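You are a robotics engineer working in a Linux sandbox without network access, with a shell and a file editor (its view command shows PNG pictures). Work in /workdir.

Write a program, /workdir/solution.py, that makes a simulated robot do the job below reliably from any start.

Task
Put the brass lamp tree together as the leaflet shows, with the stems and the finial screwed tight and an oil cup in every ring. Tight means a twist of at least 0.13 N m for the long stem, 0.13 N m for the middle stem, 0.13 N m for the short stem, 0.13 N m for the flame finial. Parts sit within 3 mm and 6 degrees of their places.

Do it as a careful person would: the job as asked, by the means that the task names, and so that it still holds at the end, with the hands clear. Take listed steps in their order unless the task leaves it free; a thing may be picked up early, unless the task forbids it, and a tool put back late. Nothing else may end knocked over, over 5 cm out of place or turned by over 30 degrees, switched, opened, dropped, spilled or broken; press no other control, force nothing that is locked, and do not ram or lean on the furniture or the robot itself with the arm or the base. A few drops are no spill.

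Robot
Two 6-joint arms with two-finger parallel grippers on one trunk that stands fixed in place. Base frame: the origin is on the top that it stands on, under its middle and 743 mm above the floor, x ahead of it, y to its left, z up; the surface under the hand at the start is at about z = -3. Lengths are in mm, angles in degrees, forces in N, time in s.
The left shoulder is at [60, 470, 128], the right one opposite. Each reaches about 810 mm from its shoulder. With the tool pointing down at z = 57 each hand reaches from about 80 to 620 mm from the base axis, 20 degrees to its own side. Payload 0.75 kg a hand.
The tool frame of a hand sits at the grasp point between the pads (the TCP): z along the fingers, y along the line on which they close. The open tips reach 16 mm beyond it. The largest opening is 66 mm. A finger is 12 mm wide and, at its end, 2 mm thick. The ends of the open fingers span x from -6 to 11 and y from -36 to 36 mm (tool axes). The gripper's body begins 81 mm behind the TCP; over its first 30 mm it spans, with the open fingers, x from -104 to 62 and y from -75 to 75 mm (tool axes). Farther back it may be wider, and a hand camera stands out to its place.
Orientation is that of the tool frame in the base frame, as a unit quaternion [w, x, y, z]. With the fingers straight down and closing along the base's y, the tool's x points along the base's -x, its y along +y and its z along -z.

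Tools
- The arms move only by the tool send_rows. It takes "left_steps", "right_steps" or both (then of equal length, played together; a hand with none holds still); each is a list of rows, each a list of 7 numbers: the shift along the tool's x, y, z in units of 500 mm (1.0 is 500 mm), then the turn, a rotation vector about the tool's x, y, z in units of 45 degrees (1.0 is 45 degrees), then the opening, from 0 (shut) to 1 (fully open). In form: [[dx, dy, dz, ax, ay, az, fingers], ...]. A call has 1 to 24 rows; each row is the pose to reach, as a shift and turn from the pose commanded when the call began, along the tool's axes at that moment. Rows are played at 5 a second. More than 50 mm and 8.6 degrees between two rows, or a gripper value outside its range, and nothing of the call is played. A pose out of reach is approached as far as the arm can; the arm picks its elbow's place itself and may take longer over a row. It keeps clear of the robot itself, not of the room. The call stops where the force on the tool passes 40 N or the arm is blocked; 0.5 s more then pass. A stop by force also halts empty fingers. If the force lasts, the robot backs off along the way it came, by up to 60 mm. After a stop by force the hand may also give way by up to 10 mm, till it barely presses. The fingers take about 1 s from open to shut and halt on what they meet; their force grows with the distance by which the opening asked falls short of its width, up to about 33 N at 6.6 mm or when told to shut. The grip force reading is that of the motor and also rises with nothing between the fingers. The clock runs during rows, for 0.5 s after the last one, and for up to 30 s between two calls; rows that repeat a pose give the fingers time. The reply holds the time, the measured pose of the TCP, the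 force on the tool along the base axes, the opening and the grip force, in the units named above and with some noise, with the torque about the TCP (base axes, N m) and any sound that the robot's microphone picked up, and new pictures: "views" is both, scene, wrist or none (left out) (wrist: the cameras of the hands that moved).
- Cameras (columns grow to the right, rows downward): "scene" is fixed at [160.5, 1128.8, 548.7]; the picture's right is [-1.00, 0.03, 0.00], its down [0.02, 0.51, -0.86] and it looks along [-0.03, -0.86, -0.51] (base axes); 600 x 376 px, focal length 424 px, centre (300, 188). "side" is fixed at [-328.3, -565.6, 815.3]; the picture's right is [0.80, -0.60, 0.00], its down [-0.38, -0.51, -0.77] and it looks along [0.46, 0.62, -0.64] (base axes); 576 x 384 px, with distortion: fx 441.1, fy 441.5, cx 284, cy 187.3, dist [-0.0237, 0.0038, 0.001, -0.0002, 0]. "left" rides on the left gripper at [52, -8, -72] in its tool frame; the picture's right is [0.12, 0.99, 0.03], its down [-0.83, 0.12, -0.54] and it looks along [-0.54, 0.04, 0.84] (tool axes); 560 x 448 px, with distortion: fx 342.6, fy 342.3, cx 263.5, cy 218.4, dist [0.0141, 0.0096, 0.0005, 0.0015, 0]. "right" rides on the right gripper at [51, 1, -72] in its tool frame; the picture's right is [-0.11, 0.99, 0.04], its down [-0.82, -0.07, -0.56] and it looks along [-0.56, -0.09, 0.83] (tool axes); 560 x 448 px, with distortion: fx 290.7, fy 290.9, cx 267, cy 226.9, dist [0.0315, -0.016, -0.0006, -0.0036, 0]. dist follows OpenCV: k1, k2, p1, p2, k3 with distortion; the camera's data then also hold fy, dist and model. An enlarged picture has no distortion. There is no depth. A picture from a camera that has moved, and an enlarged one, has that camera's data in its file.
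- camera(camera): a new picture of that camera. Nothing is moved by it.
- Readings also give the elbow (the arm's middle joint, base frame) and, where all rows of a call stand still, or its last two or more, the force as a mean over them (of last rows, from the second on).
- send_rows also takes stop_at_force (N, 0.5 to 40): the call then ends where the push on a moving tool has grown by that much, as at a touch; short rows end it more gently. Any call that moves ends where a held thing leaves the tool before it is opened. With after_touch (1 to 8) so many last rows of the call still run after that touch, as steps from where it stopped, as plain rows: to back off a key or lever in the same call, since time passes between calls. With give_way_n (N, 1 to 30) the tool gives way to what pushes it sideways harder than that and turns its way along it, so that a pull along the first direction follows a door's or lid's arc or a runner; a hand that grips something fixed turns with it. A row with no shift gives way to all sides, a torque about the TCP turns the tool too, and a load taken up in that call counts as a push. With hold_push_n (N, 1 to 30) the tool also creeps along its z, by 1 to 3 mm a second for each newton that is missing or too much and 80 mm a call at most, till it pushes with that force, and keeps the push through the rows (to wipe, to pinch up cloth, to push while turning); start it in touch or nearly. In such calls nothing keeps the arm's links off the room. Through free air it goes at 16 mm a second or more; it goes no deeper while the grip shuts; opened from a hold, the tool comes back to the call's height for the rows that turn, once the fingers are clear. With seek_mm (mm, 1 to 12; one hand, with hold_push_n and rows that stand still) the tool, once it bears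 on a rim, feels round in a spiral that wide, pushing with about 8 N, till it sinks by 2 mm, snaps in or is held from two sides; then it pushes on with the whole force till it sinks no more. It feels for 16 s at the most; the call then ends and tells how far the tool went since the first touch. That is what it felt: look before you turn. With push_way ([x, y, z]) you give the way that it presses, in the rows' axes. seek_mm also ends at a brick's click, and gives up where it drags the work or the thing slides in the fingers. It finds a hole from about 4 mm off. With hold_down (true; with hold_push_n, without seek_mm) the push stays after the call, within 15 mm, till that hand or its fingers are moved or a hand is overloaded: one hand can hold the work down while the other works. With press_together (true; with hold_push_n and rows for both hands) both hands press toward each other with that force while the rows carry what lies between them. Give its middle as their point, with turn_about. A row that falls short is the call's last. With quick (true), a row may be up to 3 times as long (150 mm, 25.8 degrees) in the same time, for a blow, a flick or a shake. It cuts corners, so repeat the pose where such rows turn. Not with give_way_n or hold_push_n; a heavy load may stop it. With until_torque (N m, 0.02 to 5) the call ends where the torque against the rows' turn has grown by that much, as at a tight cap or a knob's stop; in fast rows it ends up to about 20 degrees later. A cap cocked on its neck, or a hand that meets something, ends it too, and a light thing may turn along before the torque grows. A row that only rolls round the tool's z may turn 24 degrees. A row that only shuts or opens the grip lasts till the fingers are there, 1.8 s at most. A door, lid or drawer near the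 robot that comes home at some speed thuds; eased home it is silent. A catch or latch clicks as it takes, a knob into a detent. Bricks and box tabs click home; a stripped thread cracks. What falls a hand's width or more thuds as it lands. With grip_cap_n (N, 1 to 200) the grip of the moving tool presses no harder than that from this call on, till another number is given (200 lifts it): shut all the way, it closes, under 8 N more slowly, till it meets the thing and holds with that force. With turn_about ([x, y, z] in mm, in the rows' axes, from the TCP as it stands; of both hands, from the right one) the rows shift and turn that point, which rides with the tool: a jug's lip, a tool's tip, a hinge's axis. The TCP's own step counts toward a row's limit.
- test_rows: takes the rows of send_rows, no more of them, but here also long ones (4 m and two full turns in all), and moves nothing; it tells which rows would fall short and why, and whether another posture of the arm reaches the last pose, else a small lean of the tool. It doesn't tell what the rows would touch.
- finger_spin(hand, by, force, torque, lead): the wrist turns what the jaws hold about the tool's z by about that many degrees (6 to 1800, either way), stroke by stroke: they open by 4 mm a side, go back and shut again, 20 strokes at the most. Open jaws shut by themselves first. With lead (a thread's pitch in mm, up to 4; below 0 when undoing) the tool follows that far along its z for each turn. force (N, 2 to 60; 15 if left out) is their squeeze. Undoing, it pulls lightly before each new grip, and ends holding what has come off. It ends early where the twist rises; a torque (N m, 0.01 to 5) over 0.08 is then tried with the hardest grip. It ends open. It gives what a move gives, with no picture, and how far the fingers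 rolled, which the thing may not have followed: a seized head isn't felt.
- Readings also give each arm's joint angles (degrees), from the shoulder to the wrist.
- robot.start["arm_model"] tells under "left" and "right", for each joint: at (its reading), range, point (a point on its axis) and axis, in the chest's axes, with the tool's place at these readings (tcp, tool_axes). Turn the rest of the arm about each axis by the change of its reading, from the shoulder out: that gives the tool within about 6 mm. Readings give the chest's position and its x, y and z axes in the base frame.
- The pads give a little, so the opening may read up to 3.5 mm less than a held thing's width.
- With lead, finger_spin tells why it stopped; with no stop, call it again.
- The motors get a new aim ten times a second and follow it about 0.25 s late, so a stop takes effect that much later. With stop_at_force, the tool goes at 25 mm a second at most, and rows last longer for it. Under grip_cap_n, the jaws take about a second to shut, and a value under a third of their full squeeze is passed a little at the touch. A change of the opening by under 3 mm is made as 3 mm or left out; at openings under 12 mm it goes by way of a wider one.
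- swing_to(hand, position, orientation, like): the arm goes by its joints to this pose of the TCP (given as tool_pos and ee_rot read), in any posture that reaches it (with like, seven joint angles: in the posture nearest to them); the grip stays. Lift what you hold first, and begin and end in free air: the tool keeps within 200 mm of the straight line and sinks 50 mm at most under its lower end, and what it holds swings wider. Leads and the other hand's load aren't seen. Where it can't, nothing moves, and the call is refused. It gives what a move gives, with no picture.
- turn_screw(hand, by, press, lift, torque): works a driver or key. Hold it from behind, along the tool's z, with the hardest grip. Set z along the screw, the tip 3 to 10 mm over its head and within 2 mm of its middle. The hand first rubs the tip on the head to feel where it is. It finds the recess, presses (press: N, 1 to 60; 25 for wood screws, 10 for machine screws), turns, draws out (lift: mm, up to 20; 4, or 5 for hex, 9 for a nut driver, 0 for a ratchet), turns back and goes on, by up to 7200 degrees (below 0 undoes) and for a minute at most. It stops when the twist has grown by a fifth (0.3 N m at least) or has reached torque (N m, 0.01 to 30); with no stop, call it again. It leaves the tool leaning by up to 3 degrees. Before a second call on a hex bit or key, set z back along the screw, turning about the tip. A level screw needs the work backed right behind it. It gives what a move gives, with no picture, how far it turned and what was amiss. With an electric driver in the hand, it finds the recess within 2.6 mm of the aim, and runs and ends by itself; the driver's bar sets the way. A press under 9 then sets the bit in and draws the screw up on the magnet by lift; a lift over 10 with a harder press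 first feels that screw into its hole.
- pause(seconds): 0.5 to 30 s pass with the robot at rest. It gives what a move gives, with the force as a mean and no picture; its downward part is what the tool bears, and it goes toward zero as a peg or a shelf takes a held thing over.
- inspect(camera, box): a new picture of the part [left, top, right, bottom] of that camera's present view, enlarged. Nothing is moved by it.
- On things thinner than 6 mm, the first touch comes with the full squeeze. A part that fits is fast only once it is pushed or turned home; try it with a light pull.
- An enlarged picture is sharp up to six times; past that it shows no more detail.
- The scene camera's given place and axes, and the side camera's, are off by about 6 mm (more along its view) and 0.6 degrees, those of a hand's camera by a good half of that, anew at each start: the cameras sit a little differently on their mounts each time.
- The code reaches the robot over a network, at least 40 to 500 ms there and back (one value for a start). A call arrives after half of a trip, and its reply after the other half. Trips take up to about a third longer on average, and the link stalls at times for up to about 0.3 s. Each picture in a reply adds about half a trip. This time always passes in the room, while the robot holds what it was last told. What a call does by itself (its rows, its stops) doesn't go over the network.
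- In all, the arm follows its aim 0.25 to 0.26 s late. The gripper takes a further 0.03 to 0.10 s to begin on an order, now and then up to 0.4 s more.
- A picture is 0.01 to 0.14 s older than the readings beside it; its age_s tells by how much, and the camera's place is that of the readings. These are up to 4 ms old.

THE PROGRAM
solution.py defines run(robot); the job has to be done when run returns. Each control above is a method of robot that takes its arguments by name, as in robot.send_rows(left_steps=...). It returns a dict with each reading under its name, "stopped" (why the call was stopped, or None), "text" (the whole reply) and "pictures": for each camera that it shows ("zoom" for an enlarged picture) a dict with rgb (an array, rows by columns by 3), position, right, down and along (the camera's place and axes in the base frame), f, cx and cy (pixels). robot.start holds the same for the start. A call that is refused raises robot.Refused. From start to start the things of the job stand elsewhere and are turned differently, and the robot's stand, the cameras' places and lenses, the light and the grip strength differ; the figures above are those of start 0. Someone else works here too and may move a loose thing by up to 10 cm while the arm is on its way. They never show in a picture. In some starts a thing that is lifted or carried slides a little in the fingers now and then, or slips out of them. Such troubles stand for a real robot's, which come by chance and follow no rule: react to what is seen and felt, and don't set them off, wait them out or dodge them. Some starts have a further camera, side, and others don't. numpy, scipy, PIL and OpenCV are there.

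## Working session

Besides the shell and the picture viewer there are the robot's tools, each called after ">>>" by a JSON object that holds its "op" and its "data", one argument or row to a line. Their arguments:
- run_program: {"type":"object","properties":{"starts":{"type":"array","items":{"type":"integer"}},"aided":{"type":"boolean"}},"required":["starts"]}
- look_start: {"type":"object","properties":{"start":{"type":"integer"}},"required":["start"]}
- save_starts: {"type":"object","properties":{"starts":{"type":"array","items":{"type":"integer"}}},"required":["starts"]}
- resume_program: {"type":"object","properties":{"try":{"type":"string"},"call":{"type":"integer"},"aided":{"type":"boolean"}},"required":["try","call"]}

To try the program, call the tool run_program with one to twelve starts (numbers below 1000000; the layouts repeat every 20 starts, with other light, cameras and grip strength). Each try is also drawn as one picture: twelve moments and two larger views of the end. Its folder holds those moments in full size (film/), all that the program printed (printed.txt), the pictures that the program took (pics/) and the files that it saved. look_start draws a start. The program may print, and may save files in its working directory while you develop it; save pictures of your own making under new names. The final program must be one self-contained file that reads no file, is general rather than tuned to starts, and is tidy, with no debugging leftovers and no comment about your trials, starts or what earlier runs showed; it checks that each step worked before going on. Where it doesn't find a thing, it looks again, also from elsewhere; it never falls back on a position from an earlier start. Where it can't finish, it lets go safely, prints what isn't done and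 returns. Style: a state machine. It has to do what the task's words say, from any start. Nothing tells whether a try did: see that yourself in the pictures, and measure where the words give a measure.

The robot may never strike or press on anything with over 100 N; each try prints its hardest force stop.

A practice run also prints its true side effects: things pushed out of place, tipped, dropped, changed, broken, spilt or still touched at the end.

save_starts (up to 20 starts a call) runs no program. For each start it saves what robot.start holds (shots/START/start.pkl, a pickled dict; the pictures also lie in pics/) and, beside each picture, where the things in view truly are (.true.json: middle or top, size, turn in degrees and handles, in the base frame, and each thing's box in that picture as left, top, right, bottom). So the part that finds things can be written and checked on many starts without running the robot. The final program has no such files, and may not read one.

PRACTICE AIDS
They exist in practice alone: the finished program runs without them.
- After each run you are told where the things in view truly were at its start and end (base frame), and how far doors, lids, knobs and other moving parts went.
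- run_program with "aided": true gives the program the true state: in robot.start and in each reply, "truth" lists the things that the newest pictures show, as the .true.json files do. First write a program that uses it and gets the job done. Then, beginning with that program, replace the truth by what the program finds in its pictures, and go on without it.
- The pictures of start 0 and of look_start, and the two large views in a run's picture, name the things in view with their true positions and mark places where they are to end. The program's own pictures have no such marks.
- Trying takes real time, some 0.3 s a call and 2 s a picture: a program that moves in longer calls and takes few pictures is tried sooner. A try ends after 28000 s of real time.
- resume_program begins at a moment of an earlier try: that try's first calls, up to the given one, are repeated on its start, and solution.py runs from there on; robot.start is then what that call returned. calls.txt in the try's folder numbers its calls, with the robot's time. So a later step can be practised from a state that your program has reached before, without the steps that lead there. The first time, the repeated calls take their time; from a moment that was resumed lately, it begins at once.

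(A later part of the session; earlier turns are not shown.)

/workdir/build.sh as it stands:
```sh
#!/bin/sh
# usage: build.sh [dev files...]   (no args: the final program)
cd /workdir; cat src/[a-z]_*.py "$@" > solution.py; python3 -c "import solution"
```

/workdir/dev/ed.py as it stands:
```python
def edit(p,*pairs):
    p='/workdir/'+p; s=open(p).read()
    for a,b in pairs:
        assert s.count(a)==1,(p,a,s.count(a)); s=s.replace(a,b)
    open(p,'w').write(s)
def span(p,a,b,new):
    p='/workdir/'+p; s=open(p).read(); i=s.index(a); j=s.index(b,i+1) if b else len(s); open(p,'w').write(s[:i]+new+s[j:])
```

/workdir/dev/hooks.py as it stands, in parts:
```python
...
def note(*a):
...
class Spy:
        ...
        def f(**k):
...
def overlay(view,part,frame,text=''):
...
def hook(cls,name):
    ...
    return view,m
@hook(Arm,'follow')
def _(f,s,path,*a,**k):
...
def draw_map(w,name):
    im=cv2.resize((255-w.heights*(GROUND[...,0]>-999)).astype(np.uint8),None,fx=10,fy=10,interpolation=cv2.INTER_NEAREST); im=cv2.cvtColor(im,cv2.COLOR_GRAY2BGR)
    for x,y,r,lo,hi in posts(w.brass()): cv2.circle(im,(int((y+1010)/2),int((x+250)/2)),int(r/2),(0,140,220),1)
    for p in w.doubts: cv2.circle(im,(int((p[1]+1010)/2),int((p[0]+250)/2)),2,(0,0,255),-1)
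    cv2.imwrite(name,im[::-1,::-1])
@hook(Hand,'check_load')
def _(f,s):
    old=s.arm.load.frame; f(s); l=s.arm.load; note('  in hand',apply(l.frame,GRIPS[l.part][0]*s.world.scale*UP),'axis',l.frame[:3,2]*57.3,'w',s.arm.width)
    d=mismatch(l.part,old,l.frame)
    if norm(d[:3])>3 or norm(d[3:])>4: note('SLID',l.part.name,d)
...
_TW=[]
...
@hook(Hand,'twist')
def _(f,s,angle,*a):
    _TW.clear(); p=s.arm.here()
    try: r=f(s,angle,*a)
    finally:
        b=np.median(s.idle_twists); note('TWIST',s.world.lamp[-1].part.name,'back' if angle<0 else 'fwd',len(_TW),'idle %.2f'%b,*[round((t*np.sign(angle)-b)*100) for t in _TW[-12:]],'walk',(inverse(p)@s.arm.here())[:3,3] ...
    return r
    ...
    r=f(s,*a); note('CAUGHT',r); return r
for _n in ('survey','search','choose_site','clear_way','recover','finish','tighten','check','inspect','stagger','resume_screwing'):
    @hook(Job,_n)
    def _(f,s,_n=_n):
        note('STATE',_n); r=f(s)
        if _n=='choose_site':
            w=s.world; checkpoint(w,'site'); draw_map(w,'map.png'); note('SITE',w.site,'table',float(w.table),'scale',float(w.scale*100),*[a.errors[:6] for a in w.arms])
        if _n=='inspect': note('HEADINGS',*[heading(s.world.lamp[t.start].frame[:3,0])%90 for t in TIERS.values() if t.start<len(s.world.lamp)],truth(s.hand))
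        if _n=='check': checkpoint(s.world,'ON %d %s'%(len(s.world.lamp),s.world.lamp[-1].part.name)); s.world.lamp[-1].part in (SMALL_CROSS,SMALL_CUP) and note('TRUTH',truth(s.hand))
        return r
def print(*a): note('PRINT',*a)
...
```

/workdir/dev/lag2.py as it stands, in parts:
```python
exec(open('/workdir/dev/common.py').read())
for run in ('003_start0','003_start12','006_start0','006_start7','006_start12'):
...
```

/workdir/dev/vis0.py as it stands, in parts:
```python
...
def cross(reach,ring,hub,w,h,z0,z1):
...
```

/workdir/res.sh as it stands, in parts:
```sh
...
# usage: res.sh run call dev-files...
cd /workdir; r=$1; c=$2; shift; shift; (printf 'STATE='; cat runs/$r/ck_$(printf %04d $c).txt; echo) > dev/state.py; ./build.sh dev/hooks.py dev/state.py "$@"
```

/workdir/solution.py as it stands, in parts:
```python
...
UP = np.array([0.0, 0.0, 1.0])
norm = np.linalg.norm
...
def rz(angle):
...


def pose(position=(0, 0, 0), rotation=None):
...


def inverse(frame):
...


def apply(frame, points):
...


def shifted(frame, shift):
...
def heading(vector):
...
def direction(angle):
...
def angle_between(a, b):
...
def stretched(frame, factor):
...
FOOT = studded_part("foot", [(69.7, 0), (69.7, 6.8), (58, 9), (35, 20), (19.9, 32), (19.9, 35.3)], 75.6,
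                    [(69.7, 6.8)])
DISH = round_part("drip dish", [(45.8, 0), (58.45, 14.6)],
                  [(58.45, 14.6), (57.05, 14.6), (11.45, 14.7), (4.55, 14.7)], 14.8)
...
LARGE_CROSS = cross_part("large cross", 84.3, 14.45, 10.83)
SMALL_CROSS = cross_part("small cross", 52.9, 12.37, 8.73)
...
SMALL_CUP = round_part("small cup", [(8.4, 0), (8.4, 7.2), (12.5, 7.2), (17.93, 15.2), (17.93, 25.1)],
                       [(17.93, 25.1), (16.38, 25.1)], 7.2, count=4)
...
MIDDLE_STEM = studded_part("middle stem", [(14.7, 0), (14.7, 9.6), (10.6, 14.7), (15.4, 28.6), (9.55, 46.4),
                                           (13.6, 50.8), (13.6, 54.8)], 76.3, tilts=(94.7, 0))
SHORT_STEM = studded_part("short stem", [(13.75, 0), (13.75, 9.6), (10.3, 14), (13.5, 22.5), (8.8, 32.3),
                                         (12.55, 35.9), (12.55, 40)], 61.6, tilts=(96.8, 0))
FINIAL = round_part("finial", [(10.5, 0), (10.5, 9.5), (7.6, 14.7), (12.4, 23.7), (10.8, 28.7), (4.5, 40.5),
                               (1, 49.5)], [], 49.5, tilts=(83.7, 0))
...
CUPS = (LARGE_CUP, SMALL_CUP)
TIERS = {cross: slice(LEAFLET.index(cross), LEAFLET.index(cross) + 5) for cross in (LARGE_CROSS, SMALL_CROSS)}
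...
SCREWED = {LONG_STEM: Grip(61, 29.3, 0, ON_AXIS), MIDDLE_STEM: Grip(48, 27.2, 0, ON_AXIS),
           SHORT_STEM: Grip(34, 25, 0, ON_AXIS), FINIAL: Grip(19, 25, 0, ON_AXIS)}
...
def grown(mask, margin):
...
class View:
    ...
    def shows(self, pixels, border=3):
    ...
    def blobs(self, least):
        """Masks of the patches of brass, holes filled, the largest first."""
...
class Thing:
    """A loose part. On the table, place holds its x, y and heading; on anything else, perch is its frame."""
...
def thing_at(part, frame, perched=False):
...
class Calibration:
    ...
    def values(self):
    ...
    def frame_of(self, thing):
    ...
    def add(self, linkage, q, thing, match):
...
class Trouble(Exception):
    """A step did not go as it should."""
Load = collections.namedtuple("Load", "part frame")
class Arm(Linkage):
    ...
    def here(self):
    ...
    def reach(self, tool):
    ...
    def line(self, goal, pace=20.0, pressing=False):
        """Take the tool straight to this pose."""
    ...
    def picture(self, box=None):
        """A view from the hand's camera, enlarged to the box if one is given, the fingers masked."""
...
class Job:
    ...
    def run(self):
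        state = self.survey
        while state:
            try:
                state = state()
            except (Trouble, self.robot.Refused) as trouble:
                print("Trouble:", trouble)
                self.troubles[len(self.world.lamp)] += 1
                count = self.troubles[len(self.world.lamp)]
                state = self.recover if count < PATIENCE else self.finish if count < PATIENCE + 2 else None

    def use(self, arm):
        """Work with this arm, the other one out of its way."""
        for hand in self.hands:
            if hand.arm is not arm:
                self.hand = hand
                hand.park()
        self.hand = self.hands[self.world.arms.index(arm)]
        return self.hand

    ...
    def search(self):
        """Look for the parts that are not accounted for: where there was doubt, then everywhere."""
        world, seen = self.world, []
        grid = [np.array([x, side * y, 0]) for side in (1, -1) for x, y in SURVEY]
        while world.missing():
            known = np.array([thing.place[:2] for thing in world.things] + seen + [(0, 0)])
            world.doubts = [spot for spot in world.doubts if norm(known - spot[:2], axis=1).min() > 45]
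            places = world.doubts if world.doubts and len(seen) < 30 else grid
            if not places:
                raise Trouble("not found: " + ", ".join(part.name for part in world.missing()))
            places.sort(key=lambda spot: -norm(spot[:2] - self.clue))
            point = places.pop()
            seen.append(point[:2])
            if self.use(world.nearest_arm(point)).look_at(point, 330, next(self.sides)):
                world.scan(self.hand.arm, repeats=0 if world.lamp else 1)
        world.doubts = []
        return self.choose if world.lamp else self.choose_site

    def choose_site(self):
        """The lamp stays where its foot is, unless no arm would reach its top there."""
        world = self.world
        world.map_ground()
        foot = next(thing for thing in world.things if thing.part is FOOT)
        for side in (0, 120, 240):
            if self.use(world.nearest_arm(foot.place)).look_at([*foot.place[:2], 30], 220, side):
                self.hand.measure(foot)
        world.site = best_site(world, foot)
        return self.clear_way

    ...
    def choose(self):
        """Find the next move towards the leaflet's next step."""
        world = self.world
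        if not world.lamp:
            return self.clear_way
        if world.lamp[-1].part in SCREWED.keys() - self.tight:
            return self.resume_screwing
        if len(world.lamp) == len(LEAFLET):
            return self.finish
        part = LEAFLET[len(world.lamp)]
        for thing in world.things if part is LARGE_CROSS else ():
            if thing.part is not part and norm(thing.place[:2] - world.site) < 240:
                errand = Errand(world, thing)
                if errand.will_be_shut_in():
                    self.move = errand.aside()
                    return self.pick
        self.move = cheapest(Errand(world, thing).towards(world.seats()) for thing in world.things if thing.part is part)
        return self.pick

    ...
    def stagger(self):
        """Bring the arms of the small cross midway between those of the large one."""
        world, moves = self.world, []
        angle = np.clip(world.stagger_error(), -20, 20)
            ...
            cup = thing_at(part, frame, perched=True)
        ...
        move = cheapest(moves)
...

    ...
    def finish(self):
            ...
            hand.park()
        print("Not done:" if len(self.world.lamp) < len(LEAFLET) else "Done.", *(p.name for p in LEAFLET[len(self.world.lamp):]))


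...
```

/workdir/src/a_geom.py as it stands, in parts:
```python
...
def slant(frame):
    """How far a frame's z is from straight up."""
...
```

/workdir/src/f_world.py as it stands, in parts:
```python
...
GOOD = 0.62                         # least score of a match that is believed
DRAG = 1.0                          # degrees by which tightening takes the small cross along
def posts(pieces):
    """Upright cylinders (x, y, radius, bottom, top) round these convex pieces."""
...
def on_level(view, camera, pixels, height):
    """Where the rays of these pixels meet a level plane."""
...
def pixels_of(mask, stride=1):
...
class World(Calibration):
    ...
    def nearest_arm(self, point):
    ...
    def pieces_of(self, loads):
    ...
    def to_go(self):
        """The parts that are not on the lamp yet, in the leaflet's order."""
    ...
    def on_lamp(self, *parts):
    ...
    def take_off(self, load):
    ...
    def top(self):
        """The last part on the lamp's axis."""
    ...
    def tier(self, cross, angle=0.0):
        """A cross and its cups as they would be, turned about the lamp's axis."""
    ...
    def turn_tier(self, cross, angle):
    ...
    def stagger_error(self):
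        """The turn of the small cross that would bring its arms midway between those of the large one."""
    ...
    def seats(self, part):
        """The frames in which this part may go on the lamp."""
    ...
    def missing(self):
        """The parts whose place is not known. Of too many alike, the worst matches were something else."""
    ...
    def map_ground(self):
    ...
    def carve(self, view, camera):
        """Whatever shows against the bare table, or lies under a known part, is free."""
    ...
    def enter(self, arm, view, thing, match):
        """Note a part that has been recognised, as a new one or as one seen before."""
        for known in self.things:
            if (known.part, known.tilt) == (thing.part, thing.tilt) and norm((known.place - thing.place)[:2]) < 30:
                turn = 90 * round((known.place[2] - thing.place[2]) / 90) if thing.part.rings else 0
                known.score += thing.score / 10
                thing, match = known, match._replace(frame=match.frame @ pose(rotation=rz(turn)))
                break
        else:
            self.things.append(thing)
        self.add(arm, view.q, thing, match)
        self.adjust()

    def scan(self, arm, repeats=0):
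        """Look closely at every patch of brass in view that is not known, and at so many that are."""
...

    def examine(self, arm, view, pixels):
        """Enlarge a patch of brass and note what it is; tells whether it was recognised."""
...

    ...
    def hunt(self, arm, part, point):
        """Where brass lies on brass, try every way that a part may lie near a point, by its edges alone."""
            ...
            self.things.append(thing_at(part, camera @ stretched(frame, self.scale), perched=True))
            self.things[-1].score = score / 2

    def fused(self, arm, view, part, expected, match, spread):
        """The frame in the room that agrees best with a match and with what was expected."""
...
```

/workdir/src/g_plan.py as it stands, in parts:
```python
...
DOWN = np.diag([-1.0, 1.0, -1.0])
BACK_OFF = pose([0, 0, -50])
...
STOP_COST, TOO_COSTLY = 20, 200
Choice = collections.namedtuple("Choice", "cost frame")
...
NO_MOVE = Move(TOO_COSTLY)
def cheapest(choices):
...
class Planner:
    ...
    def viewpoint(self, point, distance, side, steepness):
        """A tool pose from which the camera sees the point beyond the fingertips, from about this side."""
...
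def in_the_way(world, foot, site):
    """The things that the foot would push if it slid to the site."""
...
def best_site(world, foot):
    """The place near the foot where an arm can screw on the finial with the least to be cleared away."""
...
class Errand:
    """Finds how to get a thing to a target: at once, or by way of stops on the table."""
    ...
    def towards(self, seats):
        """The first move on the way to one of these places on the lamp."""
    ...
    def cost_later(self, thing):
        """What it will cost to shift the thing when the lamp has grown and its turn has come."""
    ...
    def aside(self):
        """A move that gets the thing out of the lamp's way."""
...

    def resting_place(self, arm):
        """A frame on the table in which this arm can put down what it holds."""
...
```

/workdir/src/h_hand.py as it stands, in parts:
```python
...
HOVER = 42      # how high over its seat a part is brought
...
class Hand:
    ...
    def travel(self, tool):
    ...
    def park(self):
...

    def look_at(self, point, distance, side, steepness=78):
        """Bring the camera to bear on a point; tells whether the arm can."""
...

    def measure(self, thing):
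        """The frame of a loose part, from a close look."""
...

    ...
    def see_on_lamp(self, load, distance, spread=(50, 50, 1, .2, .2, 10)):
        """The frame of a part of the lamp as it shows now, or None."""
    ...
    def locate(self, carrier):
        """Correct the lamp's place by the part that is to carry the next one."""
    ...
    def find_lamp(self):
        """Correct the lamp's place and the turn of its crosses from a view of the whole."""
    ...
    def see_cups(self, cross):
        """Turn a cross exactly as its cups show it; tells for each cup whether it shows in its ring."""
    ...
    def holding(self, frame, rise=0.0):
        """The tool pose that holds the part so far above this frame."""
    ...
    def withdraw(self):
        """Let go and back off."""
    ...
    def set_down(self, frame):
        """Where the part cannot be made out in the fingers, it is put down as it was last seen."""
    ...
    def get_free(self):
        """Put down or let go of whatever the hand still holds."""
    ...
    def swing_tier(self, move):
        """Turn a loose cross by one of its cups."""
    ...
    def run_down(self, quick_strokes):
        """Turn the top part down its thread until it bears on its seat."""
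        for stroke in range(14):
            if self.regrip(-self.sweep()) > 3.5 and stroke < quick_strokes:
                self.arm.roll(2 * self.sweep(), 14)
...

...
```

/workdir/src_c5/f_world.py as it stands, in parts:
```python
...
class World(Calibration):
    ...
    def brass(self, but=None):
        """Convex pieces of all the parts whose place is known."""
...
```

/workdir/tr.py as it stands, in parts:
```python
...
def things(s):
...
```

```bash
cd /workdir && sed -i 's/if self.regrip(-self.sweep()) > 3.5 and stroke/if self.regrip(-self.sweep()) > 2.9 and stroke/' src/h_hand.py && cat > src/i_job.py <<'E'
# --------------------------------------------------------------------------------------
# The job: each state does its work and returns the next state
# --------------------------------------------------------------------------------------

# Points on the left half of the table whose views cover it; the right half mirrors them.
SURVEY = [(280, 110), (480, 110), (80, 130), (120, 290), (300, 370), (500, 370), (470, 630), (270, 620), (90, 670)]
PATIENCE = 7    # troubles with one part before the job is given up


class Job:
    def __init__(self, robot):
        self.robot, self.world = robot, World(robot)
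        self.hands = [Hand(self.world, arm) for arm in self.world.arms]
        self.hand = self.hands[0]
        self.move = NO_MOVE
        self.tight = set()
        self.clue = np.array([250.0, 0.0])      # where a missing part is most likely to be
        self.sides = itertools.count(0, 100)    # every new look is from another side
        self.troubles = collections.Counter()

    def run(self):
        state = self.survey
        while state:
            try:
                state = state()
            except (Trouble, self.robot.Refused) as trouble:
                print("Trouble:", trouble)
                step = len(self.world.lamp)
                self.troubles[step] += 1
                state = self.recover if self.troubles[step] < PATIENCE else self.finish

    def use(self, arm):
        """Work with this arm, the other one out of its way."""
        for hand in self.hands:
            if hand.arm is not arm:
                self.hand = hand
                hand.park()
        self.hand = self.hands[self.world.arms.index(arm)]
        return self.hand

    def look(self, point, distance, side=None, steepness=78):
        """Bring the camera that has the better view to bear on a point; tells whether one can."""
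        side = next(self.sides) if side is None else side
        views = {arm: Planner(self.world, arm).viewpoint(np.asarray(point, float), distance, side, steepness)
                 for arm in self.world.arms}
        arm = min(views, key=lambda each: views[each].cost + 15 * (each is not self.hand.arm))
        if views[arm].frame is not None:
            self.use(arm).travel(views[arm].frame)
        return views[arm].frame is not None

    # Finding the parts

    def survey(self):
        for arm in self.world.arms:
            arm.line(pose([*arm.here()[:2, 3] * [0.9, 1] + [0, arm.shoulder[1] / 12], 290], DOWN), 30)
        for arm in self.world.arms:
            for k, (x, y) in enumerate(SURVEY):
                point = np.array([x, y * np.sign(arm.shoulder[1]), 0])
                tool = Planner(self.world, arm).viewpoint(point, 400, 130 * k, 78).frame
                if tool is not None:
                    self.use(arm).travel(tool)
                    self.world.scan(arm, repeats=2)
        return self.search

    def search(self):
        """Look for the parts that are not accounted for: where there was doubt, on the lamp, and everywhere."""
        world, cleared = self.world, [(0, 0)]
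        self.clear_up_doubts(cleared)
        if world.lamp and norm(self.clue - world.site) < 130:
            self.search_lamp(cleared)
        grid = [np.array([x, side * y, 0]) for side in (1, -1) for x, y in SURVEY]
        for point in sorted(grid, key=lambda spot: norm(spot[:2] - self.clue)):
            if world.missing() and self.look(point, 330):
                world.scan(self.hand.arm)
                self.clear_up_doubts(cleared)
        if world.lamp:
            self.search_lamp(cleared)
        if world.missing():
            raise Trouble("not found: " + ", ".join(part.name for part in world.missing()))
        world.doubts = []
        return self.choose if world.lamp else self.choose_site

    def clear_up_doubts(self, cleared):
        """Look closely at the brass that has not been recognised."""
        world = self.world
        while world.missing() and len(cleared) < 25:
            known = np.array([thing.place[:2] for thing in world.things] + cleared)
            world.doubts = [spot for spot in world.doubts if norm(known - spot[:2], axis=1).min() > 25]
            if not world.doubts:
                return
            point = min(world.doubts, key=lambda spot: norm(spot[:2] - self.clue))
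            cleared.append(point[:2])
            if self.look(point, 300):
                world.scan(self.hand.arm, repeats=0 if world.lamp else 1, thorough=True)

    def search_lamp(self, cleared):
        """Look in between the arms of the large cross: on the seat, in the drip dish and on the foot."""
        world = self.world
        first = sum(heading(cross.frame[:3, 0]) for cross in world.on_lamp(LARGE_CROSS)) + 45
        for side in first + np.arange(0, 360, 90):
            nooks = [[*(world.site + radius * direction(side)[:2]), world.table + height]
                     for radius, height in ((30, 50), (70, 22))]
            if world.missing() and self.look(nooks[0], 240, side, steepness=50):
                world.scan(self.hand.arm, thorough=True)
                for part in world.missing()[:1]:
                    seat = [apply(self.move.target, part.middle)] if self.move.final else []
                    any(world.hunt(self.hand.arm, part, point) for point in nooks + seat)
        self.clear_up_doubts(cleared)

    # Getting the foot to where the lamp can be built

    def choose_site(self):
        """The lamp stays where its foot is, unless no arm would reach its top there."""
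        world = self.world
        world.map_ground()
        foot = next(thing for thing in world.things if thing.part is FOOT)
        arm = world.nearest_arm(foot.place)
        for side in (0, 120, 240):
            tool = Planner(world, arm).viewpoint(np.append(foot.place[:2], 30), 220, side, 78).frame
            if tool is not None:
                self.use(arm).travel(tool)
                self.hand.measure(foot)
        world.site = best_site(world, foot)
        if norm(world.site - foot.place[:2]) > 1:
            return self.clear_way
        world.things.remove(foot)
        world.lamp.append(Load(FOOT, world.frame_of(foot)))
        return self.choose

    def clear_way(self):
        world = self.world
        foot = next(thing for thing in world.things if thing.part is FOOT)
        for thing in in_the_way(world, foot, world.site):
            self.move = Errand(world, thing).aside()
            return self.pick
        goal = shifted(world.frame_of(foot), [*(world.site - foot.place[:2]), 0])
        self.move = Errand(world, foot).move(foot, [Choice(0, goal)])
        return self.drag

    def drag(self):
        self.use(self.move.arm).drag(self.move)
        return self.choose_site

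    # Building

    def choose(self):
        """Find the next move towards the leaflet's next step."""
        world = self.world
        if not world.lamp:
            return self.clear_way
        if world.top().part in SCREWED.keys() - self.tight:
            return self.resume_screwing
        if not world.to_go():
            return self.finish
        part = world.to_go()[0]
        for thing in world.things if part in (DISH, LARGE_CROSS) else ():
            if thing.part is not part and norm(thing.place[:2] - world.site) < 240:
                self.move = Errand(world, thing).before_it_is_shut_in()
                if self.move.arm:
                    return self.pick
        self.move = cheapest(Errand(world, thing).towards(world.seats(part))
                             for thing in world.things if thing.part is part)
        return self.pick

    def pick(self):
        move = self.move
        hand = self.use(move.arm)
        if move.final and move.thing.part is DISH:      # the dish will hide the foot from this hand
            hand.travel(move.target @ move.grasp @ BACK_OFF @ BACK_OFF)
            hand.locate(self.world.top())
        hand.pick(move)
        return self.put_on if move.final else self.put_down

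    def put_down(self):
        self.hand.set_down(self.move.target)
        return self.choose

    def put_on(self):
        hand, part, target = self.hand, self.move.thing.part, self.move.target
        if part in SCREWED:     # begin with the wrist rolled far back
            q = hand.arm.reach(hand.holding(target, HOVER))
            hand.put_on(target @ pose(rotation=rz(q[5] + (120 if q[4] > 100 else 145))))
            hand.run_down(quick_strokes=5 if part is FINIAL else 2)
            return self.tighten
        hand.put_on(target)
        hand.withdraw()
        return self.check

    def resume_screwing(self):
        world = self.world
        part, frame = world.top()
        hand = self.use(world.nearest_arm(world.site))
        turn = rz(heading(world.site - hand.arm.shoulder[:2])) @ DOWN
        hand.travel(pose(apply(frame, (part.height * world.scale + 30) * UP), turn))
        hand.run_down(quick_strokes=0)
        return self.tighten

    def tighten(self):
        self.hand.tighten()
        self.tight.add(self.world.top().part)
        self.hand.withdraw()
        return self.check

    def check(self):
        """See that the last part sits where it should; look again from elsewhere before doubting it."""
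        world, load, found = self.world, self.world.lamp[-1], None
        for again in range(3):
            if again:
                self.look(load.frame[:3, 3], 170, steepness=60)
            frame = self.hand.see_on_lamp(load, 12, [10] * 6)
            if frame is not None and (frame - load.frame)[2, 3] < 3.5 and slant(frame) < 5.5:
                tier_is_full = load.part is SMALL_CUP and SMALL_CUP not in world.to_go()
                return self.inspect if tier_is_full or load.part in (MIDDLE_STEM, SHORT_STEM, FINIAL) else self.choose
            found = frame if found is None else found
        if load.part in self.tight:
            self.tight.remove(load.part)
        else:
            world.take_off(load)
            world.things += [] if found is None else [thing_at(load.part, found, perched=True)]
        raise Trouble(f"the {load.part.name} is not seated")

    def inspect(self):
        """Look at the lamp from above: where it stands, how its crosses are turned, whether the cups are in."""
        world = self.world
        crosses = [cross for cross in TIERS if world.on_lamp(cross)]
        cups = [cup for cross in crosses for cup in world.on_lamp(TIERS[cross])]
        seen = np.zeros(len(cups), bool)
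        for distance in (300, 260, 220, 280):
            if self.look(world.on_lamp(FOOT, *crosses)[-1].frame[:3, 3], distance):
                self.hand.find_lamp()
                seen |= np.array([shows for cross in crosses for shows in self.hand.see_cups(cross)], bool)
                if seen.all():
                    break
        for cup in itertools.compress(cups, ~seen):
            world.take_off(cup)
        if world.to_go()[:1] == [SHORT_STEM] and abs(world.stagger_error() + DRAG) > 2:
            return self.stagger
        return self.search

    def stagger(self):
        """Bring the arms of the small cross midway between those of the large one."""
        world, moves = self.world, []
        angle = np.clip(world.stagger_error() + DRAG, -20, 20)
        for (part, frame), goal in zip(world.tier(SMALL_CROSS)[1:], world.tier(SMALL_CROSS, angle)[1:]):
            cup = Thing(part, 0, frame[:3, 3], perch=frame)
            moves.append(Errand(world, cup).move(cup, [Choice(0, goal.frame)]))
        move = cheapest(moves)
        hand = self.use(move.arm)
        world.things.append(move.thing)
        hand.swing_tier(move)
        world.turn_tier(SMALL_CROSS, angle)
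        return self.inspect

    def recover(self):
        """Get the hand free, then find out how things stand."""
        world, arm = self.world, self.hand.arm
        self.clue = arm.here()[:2, 3]
        world.doubts.append(np.append(self.clue, 0))
        arm.shunned.append(arm.goal)
        self.hand.get_free()
        if len(world.lamp) == 1:    # a bare foot is looked for like any loose part
            world.doubts.append(world.lamp.pop().frame[:3, 3])
        if world.lamp and world.top().part in SCREWED.keys() - self.tight:
            self.look(world.top().frame[:3, 3], 170, steepness=60)
            if self.hand.see_on_lamp(world.top(), 12) is None:
                world.take_off(world.top())
        return self.inspect if world.lamp and norm(self.clue - world.site) < 250 else self.search

    def finish(self):
        for hand in self.hands:
            for step in (hand.get_free, hand.park):
                with contextlib.suppress(Trouble, self.robot.Refused):
                    step()
        loose = [load.part for load in self.world.on_lamp(*SCREWED) if load.part not in self.tight]
        undone = [f"{part.name} not tight" for part in loose] + [f"{part.name} not on" for part in self.world.to_go()]
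        print("Not done: " + ", ".join(undone) if undone else "The lamp is together.")


def run(robot):
    Job(robot).run()
E
cat > /tmp/p4.py <<'E'
import sys; sys.path.insert(0,'/workdir/dev')
from ed import *
span('src/h_hand.py',"    def look_at(self","    def measure(self","")
edit('src/i_job.py',('''        """Work with this arm, the other one out of its way."""
''','''        """Work with this arm, the other one out of its way."""
        if arm is None:
            raise Trouble("no arm can make the next move")
'''))
edit('src/g_plan.py',("    def resting_place(self, arm):",'''    def before_it_is_shut_in(self):
        """That move, if the growing lamp would make the thing hard to take where it is."""
        later = self.cost_later(self.thing)
        move = self.aside() if later > STOP_COST + 25 else NO_MOVE
        return move if move.cost < later else NO_MOVE

    def resting_place(self, arm):'''))
span('src/f_world.py',"    def scan(self","    def examine(self",'''    def scan(self, arm, repeats=0, thorough=False):
        """Look closely at every patch of brass in view that is not known, and at so many that are."""
        view = arm.picture()
        for thing in self.things:
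            drawn = self.drawn(view, arm.camera(view), [(thing.part, self.frame_of(thing))])
            if self.site is not None and (drawn & view.bare).sum() > 0.8 * drawn.sum() > 100:
                thing.score = 0.0
        view.hidden |= self.drawn(view, arm.camera(view), self.lamp, 2)
        for mask in view.blobs(120):
            camera, pixels = arm.camera(view), pixels_of(mask)
            strange = pixels_of(mask & view.brass & ~self.drawn(view, camera, self.known(), 4))
            known = len(strange) < min(0.2 * len(pixels), 400)
            spot = on_level(view, camera, (pixels if known else strange).mean(axis=0), self.table + 12)[0]
            size = np.sqrt(len(pixels)) * apply(inverse(camera), spot)[2] / view.focal[0]
            round_it = grown(mask, 8) & ~grown(mask, 3) & ~view.hidden
            if not 15 < size < 175 or (view.bare & round_it).sum() < (0.25 if thorough else 0.5) * round_it.sum():
                continue
            whole = view.shows(pixels_of(grown(mask, 1) & ~mask)).mean() > (0.55 if self.lamp else 0.92)
            if whole and (repeats > 0 or not known) and angle_between(camera[:3, 3] - spot, UP) < 48:
                repeats -= known
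                known |= self.examine(arm, view, pixels)
            if thorough and not known and angle_between(camera[:3, 3] - spot, UP) < 48:
                known = any(self.hunt(arm, part, spot) for part in dict.fromkeys(self.missing()))
            if not known:
                self.doubts.append(spot)
        self.overviews.append((arm, view))
        if sum(sighting.linkage is arm for sighting in self.sightings) > 1:
            self.carve(view, arm.camera(view))

''')
edit('dev/hooks.py',
("posts(w.brass())","posts(w.pieces_of(w.known()))"),
("*[heading(s.world.lamp[t.start].frame[:3,0])%90 for t in TIERS.values() if t.start<len(s.world.lamp)]","*[heading(l.frame[:3,0])%90 for l in s.world.on_lamp(*TIERS)],len(s.world.on_lamp(*CUPS)),'cups'"),
("def _(f,s,angle,*a):\n    _TW.clear(); p=s.arm.here()\n    try: r=f(s,angle,*a)","def _(f,s):\n    _TW.clear(); p=s.arm.here(); angle=1\n    try: r=f(s)"),
("'check','inspect','stagger','resume_screwing')","'check','inspect','stagger','resume_screwing','drag')"),
("@hook(Arm,'follow')",'''_CU=[None]
@hook(World,'close_up')
def _(f,s,*a): _CU[0]=f(s,*a); return _CU[0]
@hook(World,'hunt')
def _(f,s,arm,part,point):
    g=globals(); B=g['best_of']; got=[]
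    g['best_of']=lambda r,n:(got.append(B(r,n)[0]),B(r,n))[1]
    try: r=f(s,arm,part,point)
    finally: g['best_of']=B
    v=_CU[0]; sc,fr=got[-1]; F=arm.camera(v)@stretched(fr,s.scale)
    cv2.imwrite(f'm{_N[0]:04d}.jpg',overlay(v,part,fr,f'{_N[0]} HUNT {part.name} {sc:.2f}')); note('hunt',part.name,float(sc),'near',np.array(point),'at',F[:3,3],'slant %.0f'%slant(F))
    return r
@hook(Arm,'follow')'''))
edit('src/f_world.py',("            self.things[-1].score = score / 2\n","            self.things[-1].score = score / 2\n        return score > GOOD\n"))
E
python3 /tmp/p4.py; ./build.sh dev/hooks.py; python3 -m pyflakes solution.py 2>&1 | head; cat dev/off.py
```

```text
python3.13: No module named pyflakes
import sys,pickle,os,glob,re
sys.path.insert(0,'/workdir')
from solution import *
import solution as S
S.note=lambda *a:None
class Fake:
    def __init__(s,n): s.start=pickle.load(open(f'/workdir/shots/{n%20}/start.pkl','rb')); s.s0=s.start
    def pause(s,**k): return s.s0
    def camera(s,camera): return s.s0
def load(run,call=None):
    n=int(run.split('start')[1]); f=f'/workdir/runs/{run}/ck_{call:04d}.txt' if call else sorted(glob.glob(f'/workdir/runs/{run}/ck_*.txt'))[0]
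    w=unpack(Fake(n),eval(open(f).read()))
    for a in w.arms: a.q=a.aim=a.solve(pose([230,a.shoulder[1]*1.1,290],DOWN))
    return w
```

```bash
cd /workdir && cat > /tmp/p5.py <<'E'
import sys; sys.path.insert(0,'/workdir/dev')
from ed import *
span('src/i_job.py',"        self.troubles = collections.Counter()","    def use(self",'''        self.visits = collections.Counter()     # how often each state has been entered at each step

    def run(self):
        state = self.survey
        while state:
            visit = state, len(self.world.lamp)
            self.visits[visit] += 1
            try:
                state = state() if self.visits[visit] <= PATIENCE else self.finish()
            except (Trouble, self.robot.Refused) as trouble:
                print("Trouble:", trouble)
                state = self.recover

''')
edit('src/i_job.py',("PATIENCE = 7    # troubles with one part before the job is given up","PATIENCE = 12   # how often a state may come round for one part before the job is given up"),
("        if world.to_go()[:1] == [SHORT_STEM] and abs(world.stagger_error() + DRAG) > 2:\n            return self.stagger\n        return self.search",
 "        may_swing = world.to_go()[:1] == [SHORT_STEM] and self.visits[self.stagger, len(world.lamp)] < 5\n        return self.stagger if may_swing and abs(world.stagger_error() + DRAG) > 1.5 else self.search"),
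("repeats=0 if world.lamp else 1, thorough=True)","repeats=0 if world.lamp else 1, thorough=bool(world.lamp))"))
edit('src/f_world.py',('''        for known in self.things:
            if (known.part, known.tilt) == (thing.part, thing.tilt) and norm((known.place - thing.place)[:2]) < 30:
                turn = 90 * round((known.place[2] - thing.place[2]) / 90) if thing.part.rings else 0
                known.score += thing.score / 10
                thing, match = known, match._replace(frame=match.frame @ pose(rotation=rz(turn)))
                break
        else:
            self.things.append(thing)
''','''        for known in self.things:
            if known.part is thing.part and norm((known.place - thing.place)[:2]) < 30:
                if known.perch is not None:
                    known.score = 0.0
                elif known.tilt == thing.tilt:
                    turn = 90 * round((known.place[2] - thing.place[2]) / 90) if thing.part.rings else 0
                    known.score = max(known.score, thing.score) + thing.score / 10
                    thing, match = known, match._replace(frame=match.frame @ pose(rotation=rz(turn)))
                    break
        else:
            self.things.append(thing)
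'''))
E
python3 /tmp/p5.py; ./build.sh dev/hooks.py; cat > dev/sim.py <<'E'
from off import *
import time
def sim(run,verbose=False):
    w=load(run); j=Job.__new__(Job); W=S.World; S.World=lambda r:w; j.__init__(None); S.World=W
    out=[]; t=time.time(); n=0
    def site():
        foot=next(t for t in w.things if t.part is FOOT); w.site=best_site(w,foot)
        if norm(w.site-foot.place[:2])<=1: w.things.remove(foot); w.lamp.append(Load(FOOT,w.frame_of(foot)))
    if not w.lamp: site()
    while n<45:
        st=j.choose()
        if st==j.clear_way: st=st()
        if st==j.finish: break
        m=j.move; n+=1
        if m.arm is None: out.append('NO MOVE '+w.to_go()[0].name); break
        if verbose or m.cost>(40 if m.final else 75) or m.thing.part is not w.to_go()[0]: out.append('%s%s@%d,%d:%.0f%s'%('' if m.thing.part is w.to_go()[0] else 'aside%d '%len(w.lamp),m.thing.part.name,*m.thing.place[:2],m.cost,'F' if m.final else ''))
        w.things.remove(m.thing)
        if m.final: w.lamp.append(Load(m.thing.part,m.target.copy())); j.tight.add(m.thing.part)
        else: w.things.append(thing_at(m.thing.part,m.target))
        if m.thing.part is FOOT: site()
    print(run[9:],w.site.round(),n,'moves %.0fs'%(time.time()-t),'; '.join(out),flush=True); return w
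if __name__=='__main__':
    from multiprocessing import Pool
    Pool(2).map(lambda_:=None or (lambda r:None),[]) if 0 else None
    for r in sys.argv[1:]: sim(r)
E
cd dev; (python3 sim.py 028_start10{0,1,2,4,6,7} &  python3 sim.py 028_start10{8,9} 023_start{3,12,14} 021_start5; wait) 2>&1 | cut -c1-330
```

```text
Traceback (most recent call last):
  File "/workdir/dev/sim.py", line 25, in <module>
    for r in sys.argv[1:]: sim(r)
                           ~~~^^^
  File "/workdir/dev/sim.py", line 21, in sim
    print(run[9:],w.site.round(),n,'moves %.0fs'%(time.time()-t),'; '.join(out),flush=True); return w
    ~~~~~^^^^^^^^^^^^^^^^^^^^^^^^^^^^^^^^^^^^^^^^^^^^^^^^^^^^^^^^^^^^^^^^^^^^^^^^^^^^^^^^^^
TypeError: print() got an unexpected keyword argument 'flush'
Traceback (most recent call last):
  File "/workdir/dev/sim.py", line 25, in <module>
    for r in sys.argv[1:]: sim(r)
                           ~~~^^^
  File "/workdir/dev/sim.py", line 21, in sim
    print(run[9:],w.site.round(),n,'moves %.0fs'%(time.time()-t),'; '.join(out),flush=True); return w
    ~~~~~^^^^^^^^^^^^^^^^^^^^^^^^^^^^^^^^^^^^^^^^^^^^^^^^^^^^^^^^^^^^^^^^^^^^^^^^^^^^^^^^^^
TypeError: print() got an unexpected keyword argument 'flush'
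```

```bash
cd /workdir/dev; echo "from builtins import print" >> off.py; sed -i '/multiprocessing/d;/lambda_/d' sim.py; (python3 sim.py 028_start10{0,1,2,4,6,7} &  python3 sim.py 028_start10{8,9} 023_start{3,12,14} 021_start5; wait) 2>&1 | cut -c1-330
```

```text
100 [241. 142.] 21 moves 11s 
108 [228.  59.] 24 moves 34s 
101 [236.  58.] 23 moves 28s aside1 finial@424,71:39; short stem@184,366:90
109 [ 307. -176.] 22 moves 22s aside1 large cup@447,-139:33
102 [203. -50.] 26 moves 38s aside1 short stem@148,53:61; aside1 small cross@265,-173:33; short stem@120,160:93
104 [228.  41.] 22 moves 11s 
3 [300. -85.] 23 moves 32s aside1 middle stem@387,9:60; aside1 large cup@435,-135:33; short stem@208,-544:88
12 [289. 126.] 25 moves 22s aside1 large cup@410,140:32; aside1 small cup@390,67:34
106 [242. -90.] 27 moves 56s aside0 small cross@251,-225:31; aside1 short stem@81,-48:56
14 [280. 136.] 25 moves 45s middle stem@-10,-333:128
Traceback (most recent call last):
  File "/workdir/dev/sim.py", line 23, in <module>
    for r in sys.argv[1:]: sim(r)
                           ~~~^^^
  File "/workdir/dev/sim.py", line 11, in sim
    st=j.choose()
  File "/workdir/solution.py", line 1845, in choose
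    self.move = Errand(world, thing).before_it_is_shut_in()
                ~~~~~~^^^^^^^^^^^^^^
  File "/workdir/solution.py", line 1301, in __init__
    self.obstacles = world.obstacles(None, thing)
                     ~~~~~~~~~~~~~~~^^^^^^^^^^^^^
  File "/workdir/solution.py", line 854, in obstacles
    heights = self.heights * (GROUND[..., 0] > OWN_GROUND)
              ~~~~~~~~~~~~~^~~~~~~~~~~~~~~~~~~~~~~~~~~~~~~
ValueError: operands could not be broadcast together with shapes (47,91) (53,101) 
107 [270. 127.] 25 moves 41s aside1 small cross@227,-5:38
```

```bash
cd /workdir; cat > dev/e17.py <<'E'
_T0=time.time()
@hook(Job,'recover')
def _(f,s):
    n=open('dev.txt').read().count('not found')
    if n>1 or s.visits[s.recover,len(s.world.lamp)]>4 or _N[0]>2200: return s.finish
    return f(s)
E
./build.sh dev/hooks.py dev/e17.py; python3 - <<'E'
import ast,builtins,symtable
src=open('/workdir/solution.py').read()
import importlib.util,sys
sys.path.insert(0,'/workdir'); import solution as S
def walk(t):
    for s in t.get_symbols():
        if s.is_global() and s.is_referenced() and not hasattr(S,s.get_name()) and not hasattr(builtins,s.get_name()): print('undefined',t.get_name(),s.get_name())
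    for c in t.get_children(): walk(c)
walk(symtable.symtable(src,'s','exec'))
tree=ast.parse(src); defs={n.name for n in ast.walk(tree) if isinstance(n,ast.FunctionDef)}|{n.attr for n in ast.walk(tree) if isinstance(n,ast.Attribute) and isinstance(n.ctx,ast.Store)}
for n in ast.walk(tree):
    if isinstance(n,ast.Attribute) and n.attr not in defs and ((isinstance(n.value,ast.Name) and n.value.id in('self','world','arm','hand')) or (isinstance(n.value,ast.Attribute) and n.value.attr in('world','arm','hand'))): print('attr',n.attr,n.lineno)
E
cat > dev/lint.py <<'E'
import ast,builtins,symtable,sys
src=open('/workdir/solution.py').read()
sys.path.insert(0,'/workdir'); import solution as S
def walk(t):
    for s in t.get_symbols():
        if s.is_global() and s.is_referenced() and not hasattr(S,s.get_name()) and not hasattr(builtins,s.get_name()): print('undefined',t.get_name(),s.get_name())
    for c in t.get_children(): walk(c)
walk(symtable.symtable(src,'s','exec'))
tree=ast.parse(src); defs={n.name for n in ast.walk(tree) if isinstance(n,ast.FunctionDef)}|{n.attr for n in ast.walk(tree) if isinstance(n,ast.Attribute) and isinstance(n.ctx,ast.Store)}
for n in ast.walk(tree):
    if isinstance(n,ast.Attribute) and n.attr not in defs and ((isinstance(n.value,ast.Name) and n.value.id in('self','world','arm','hand')) or (isinstance(n.value,ast.Attribute) and n.value.attr in('world','arm','hand'))): print('attr',n.attr,n.lineno)
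E
```

```text
undefined top self
undefined top load
```

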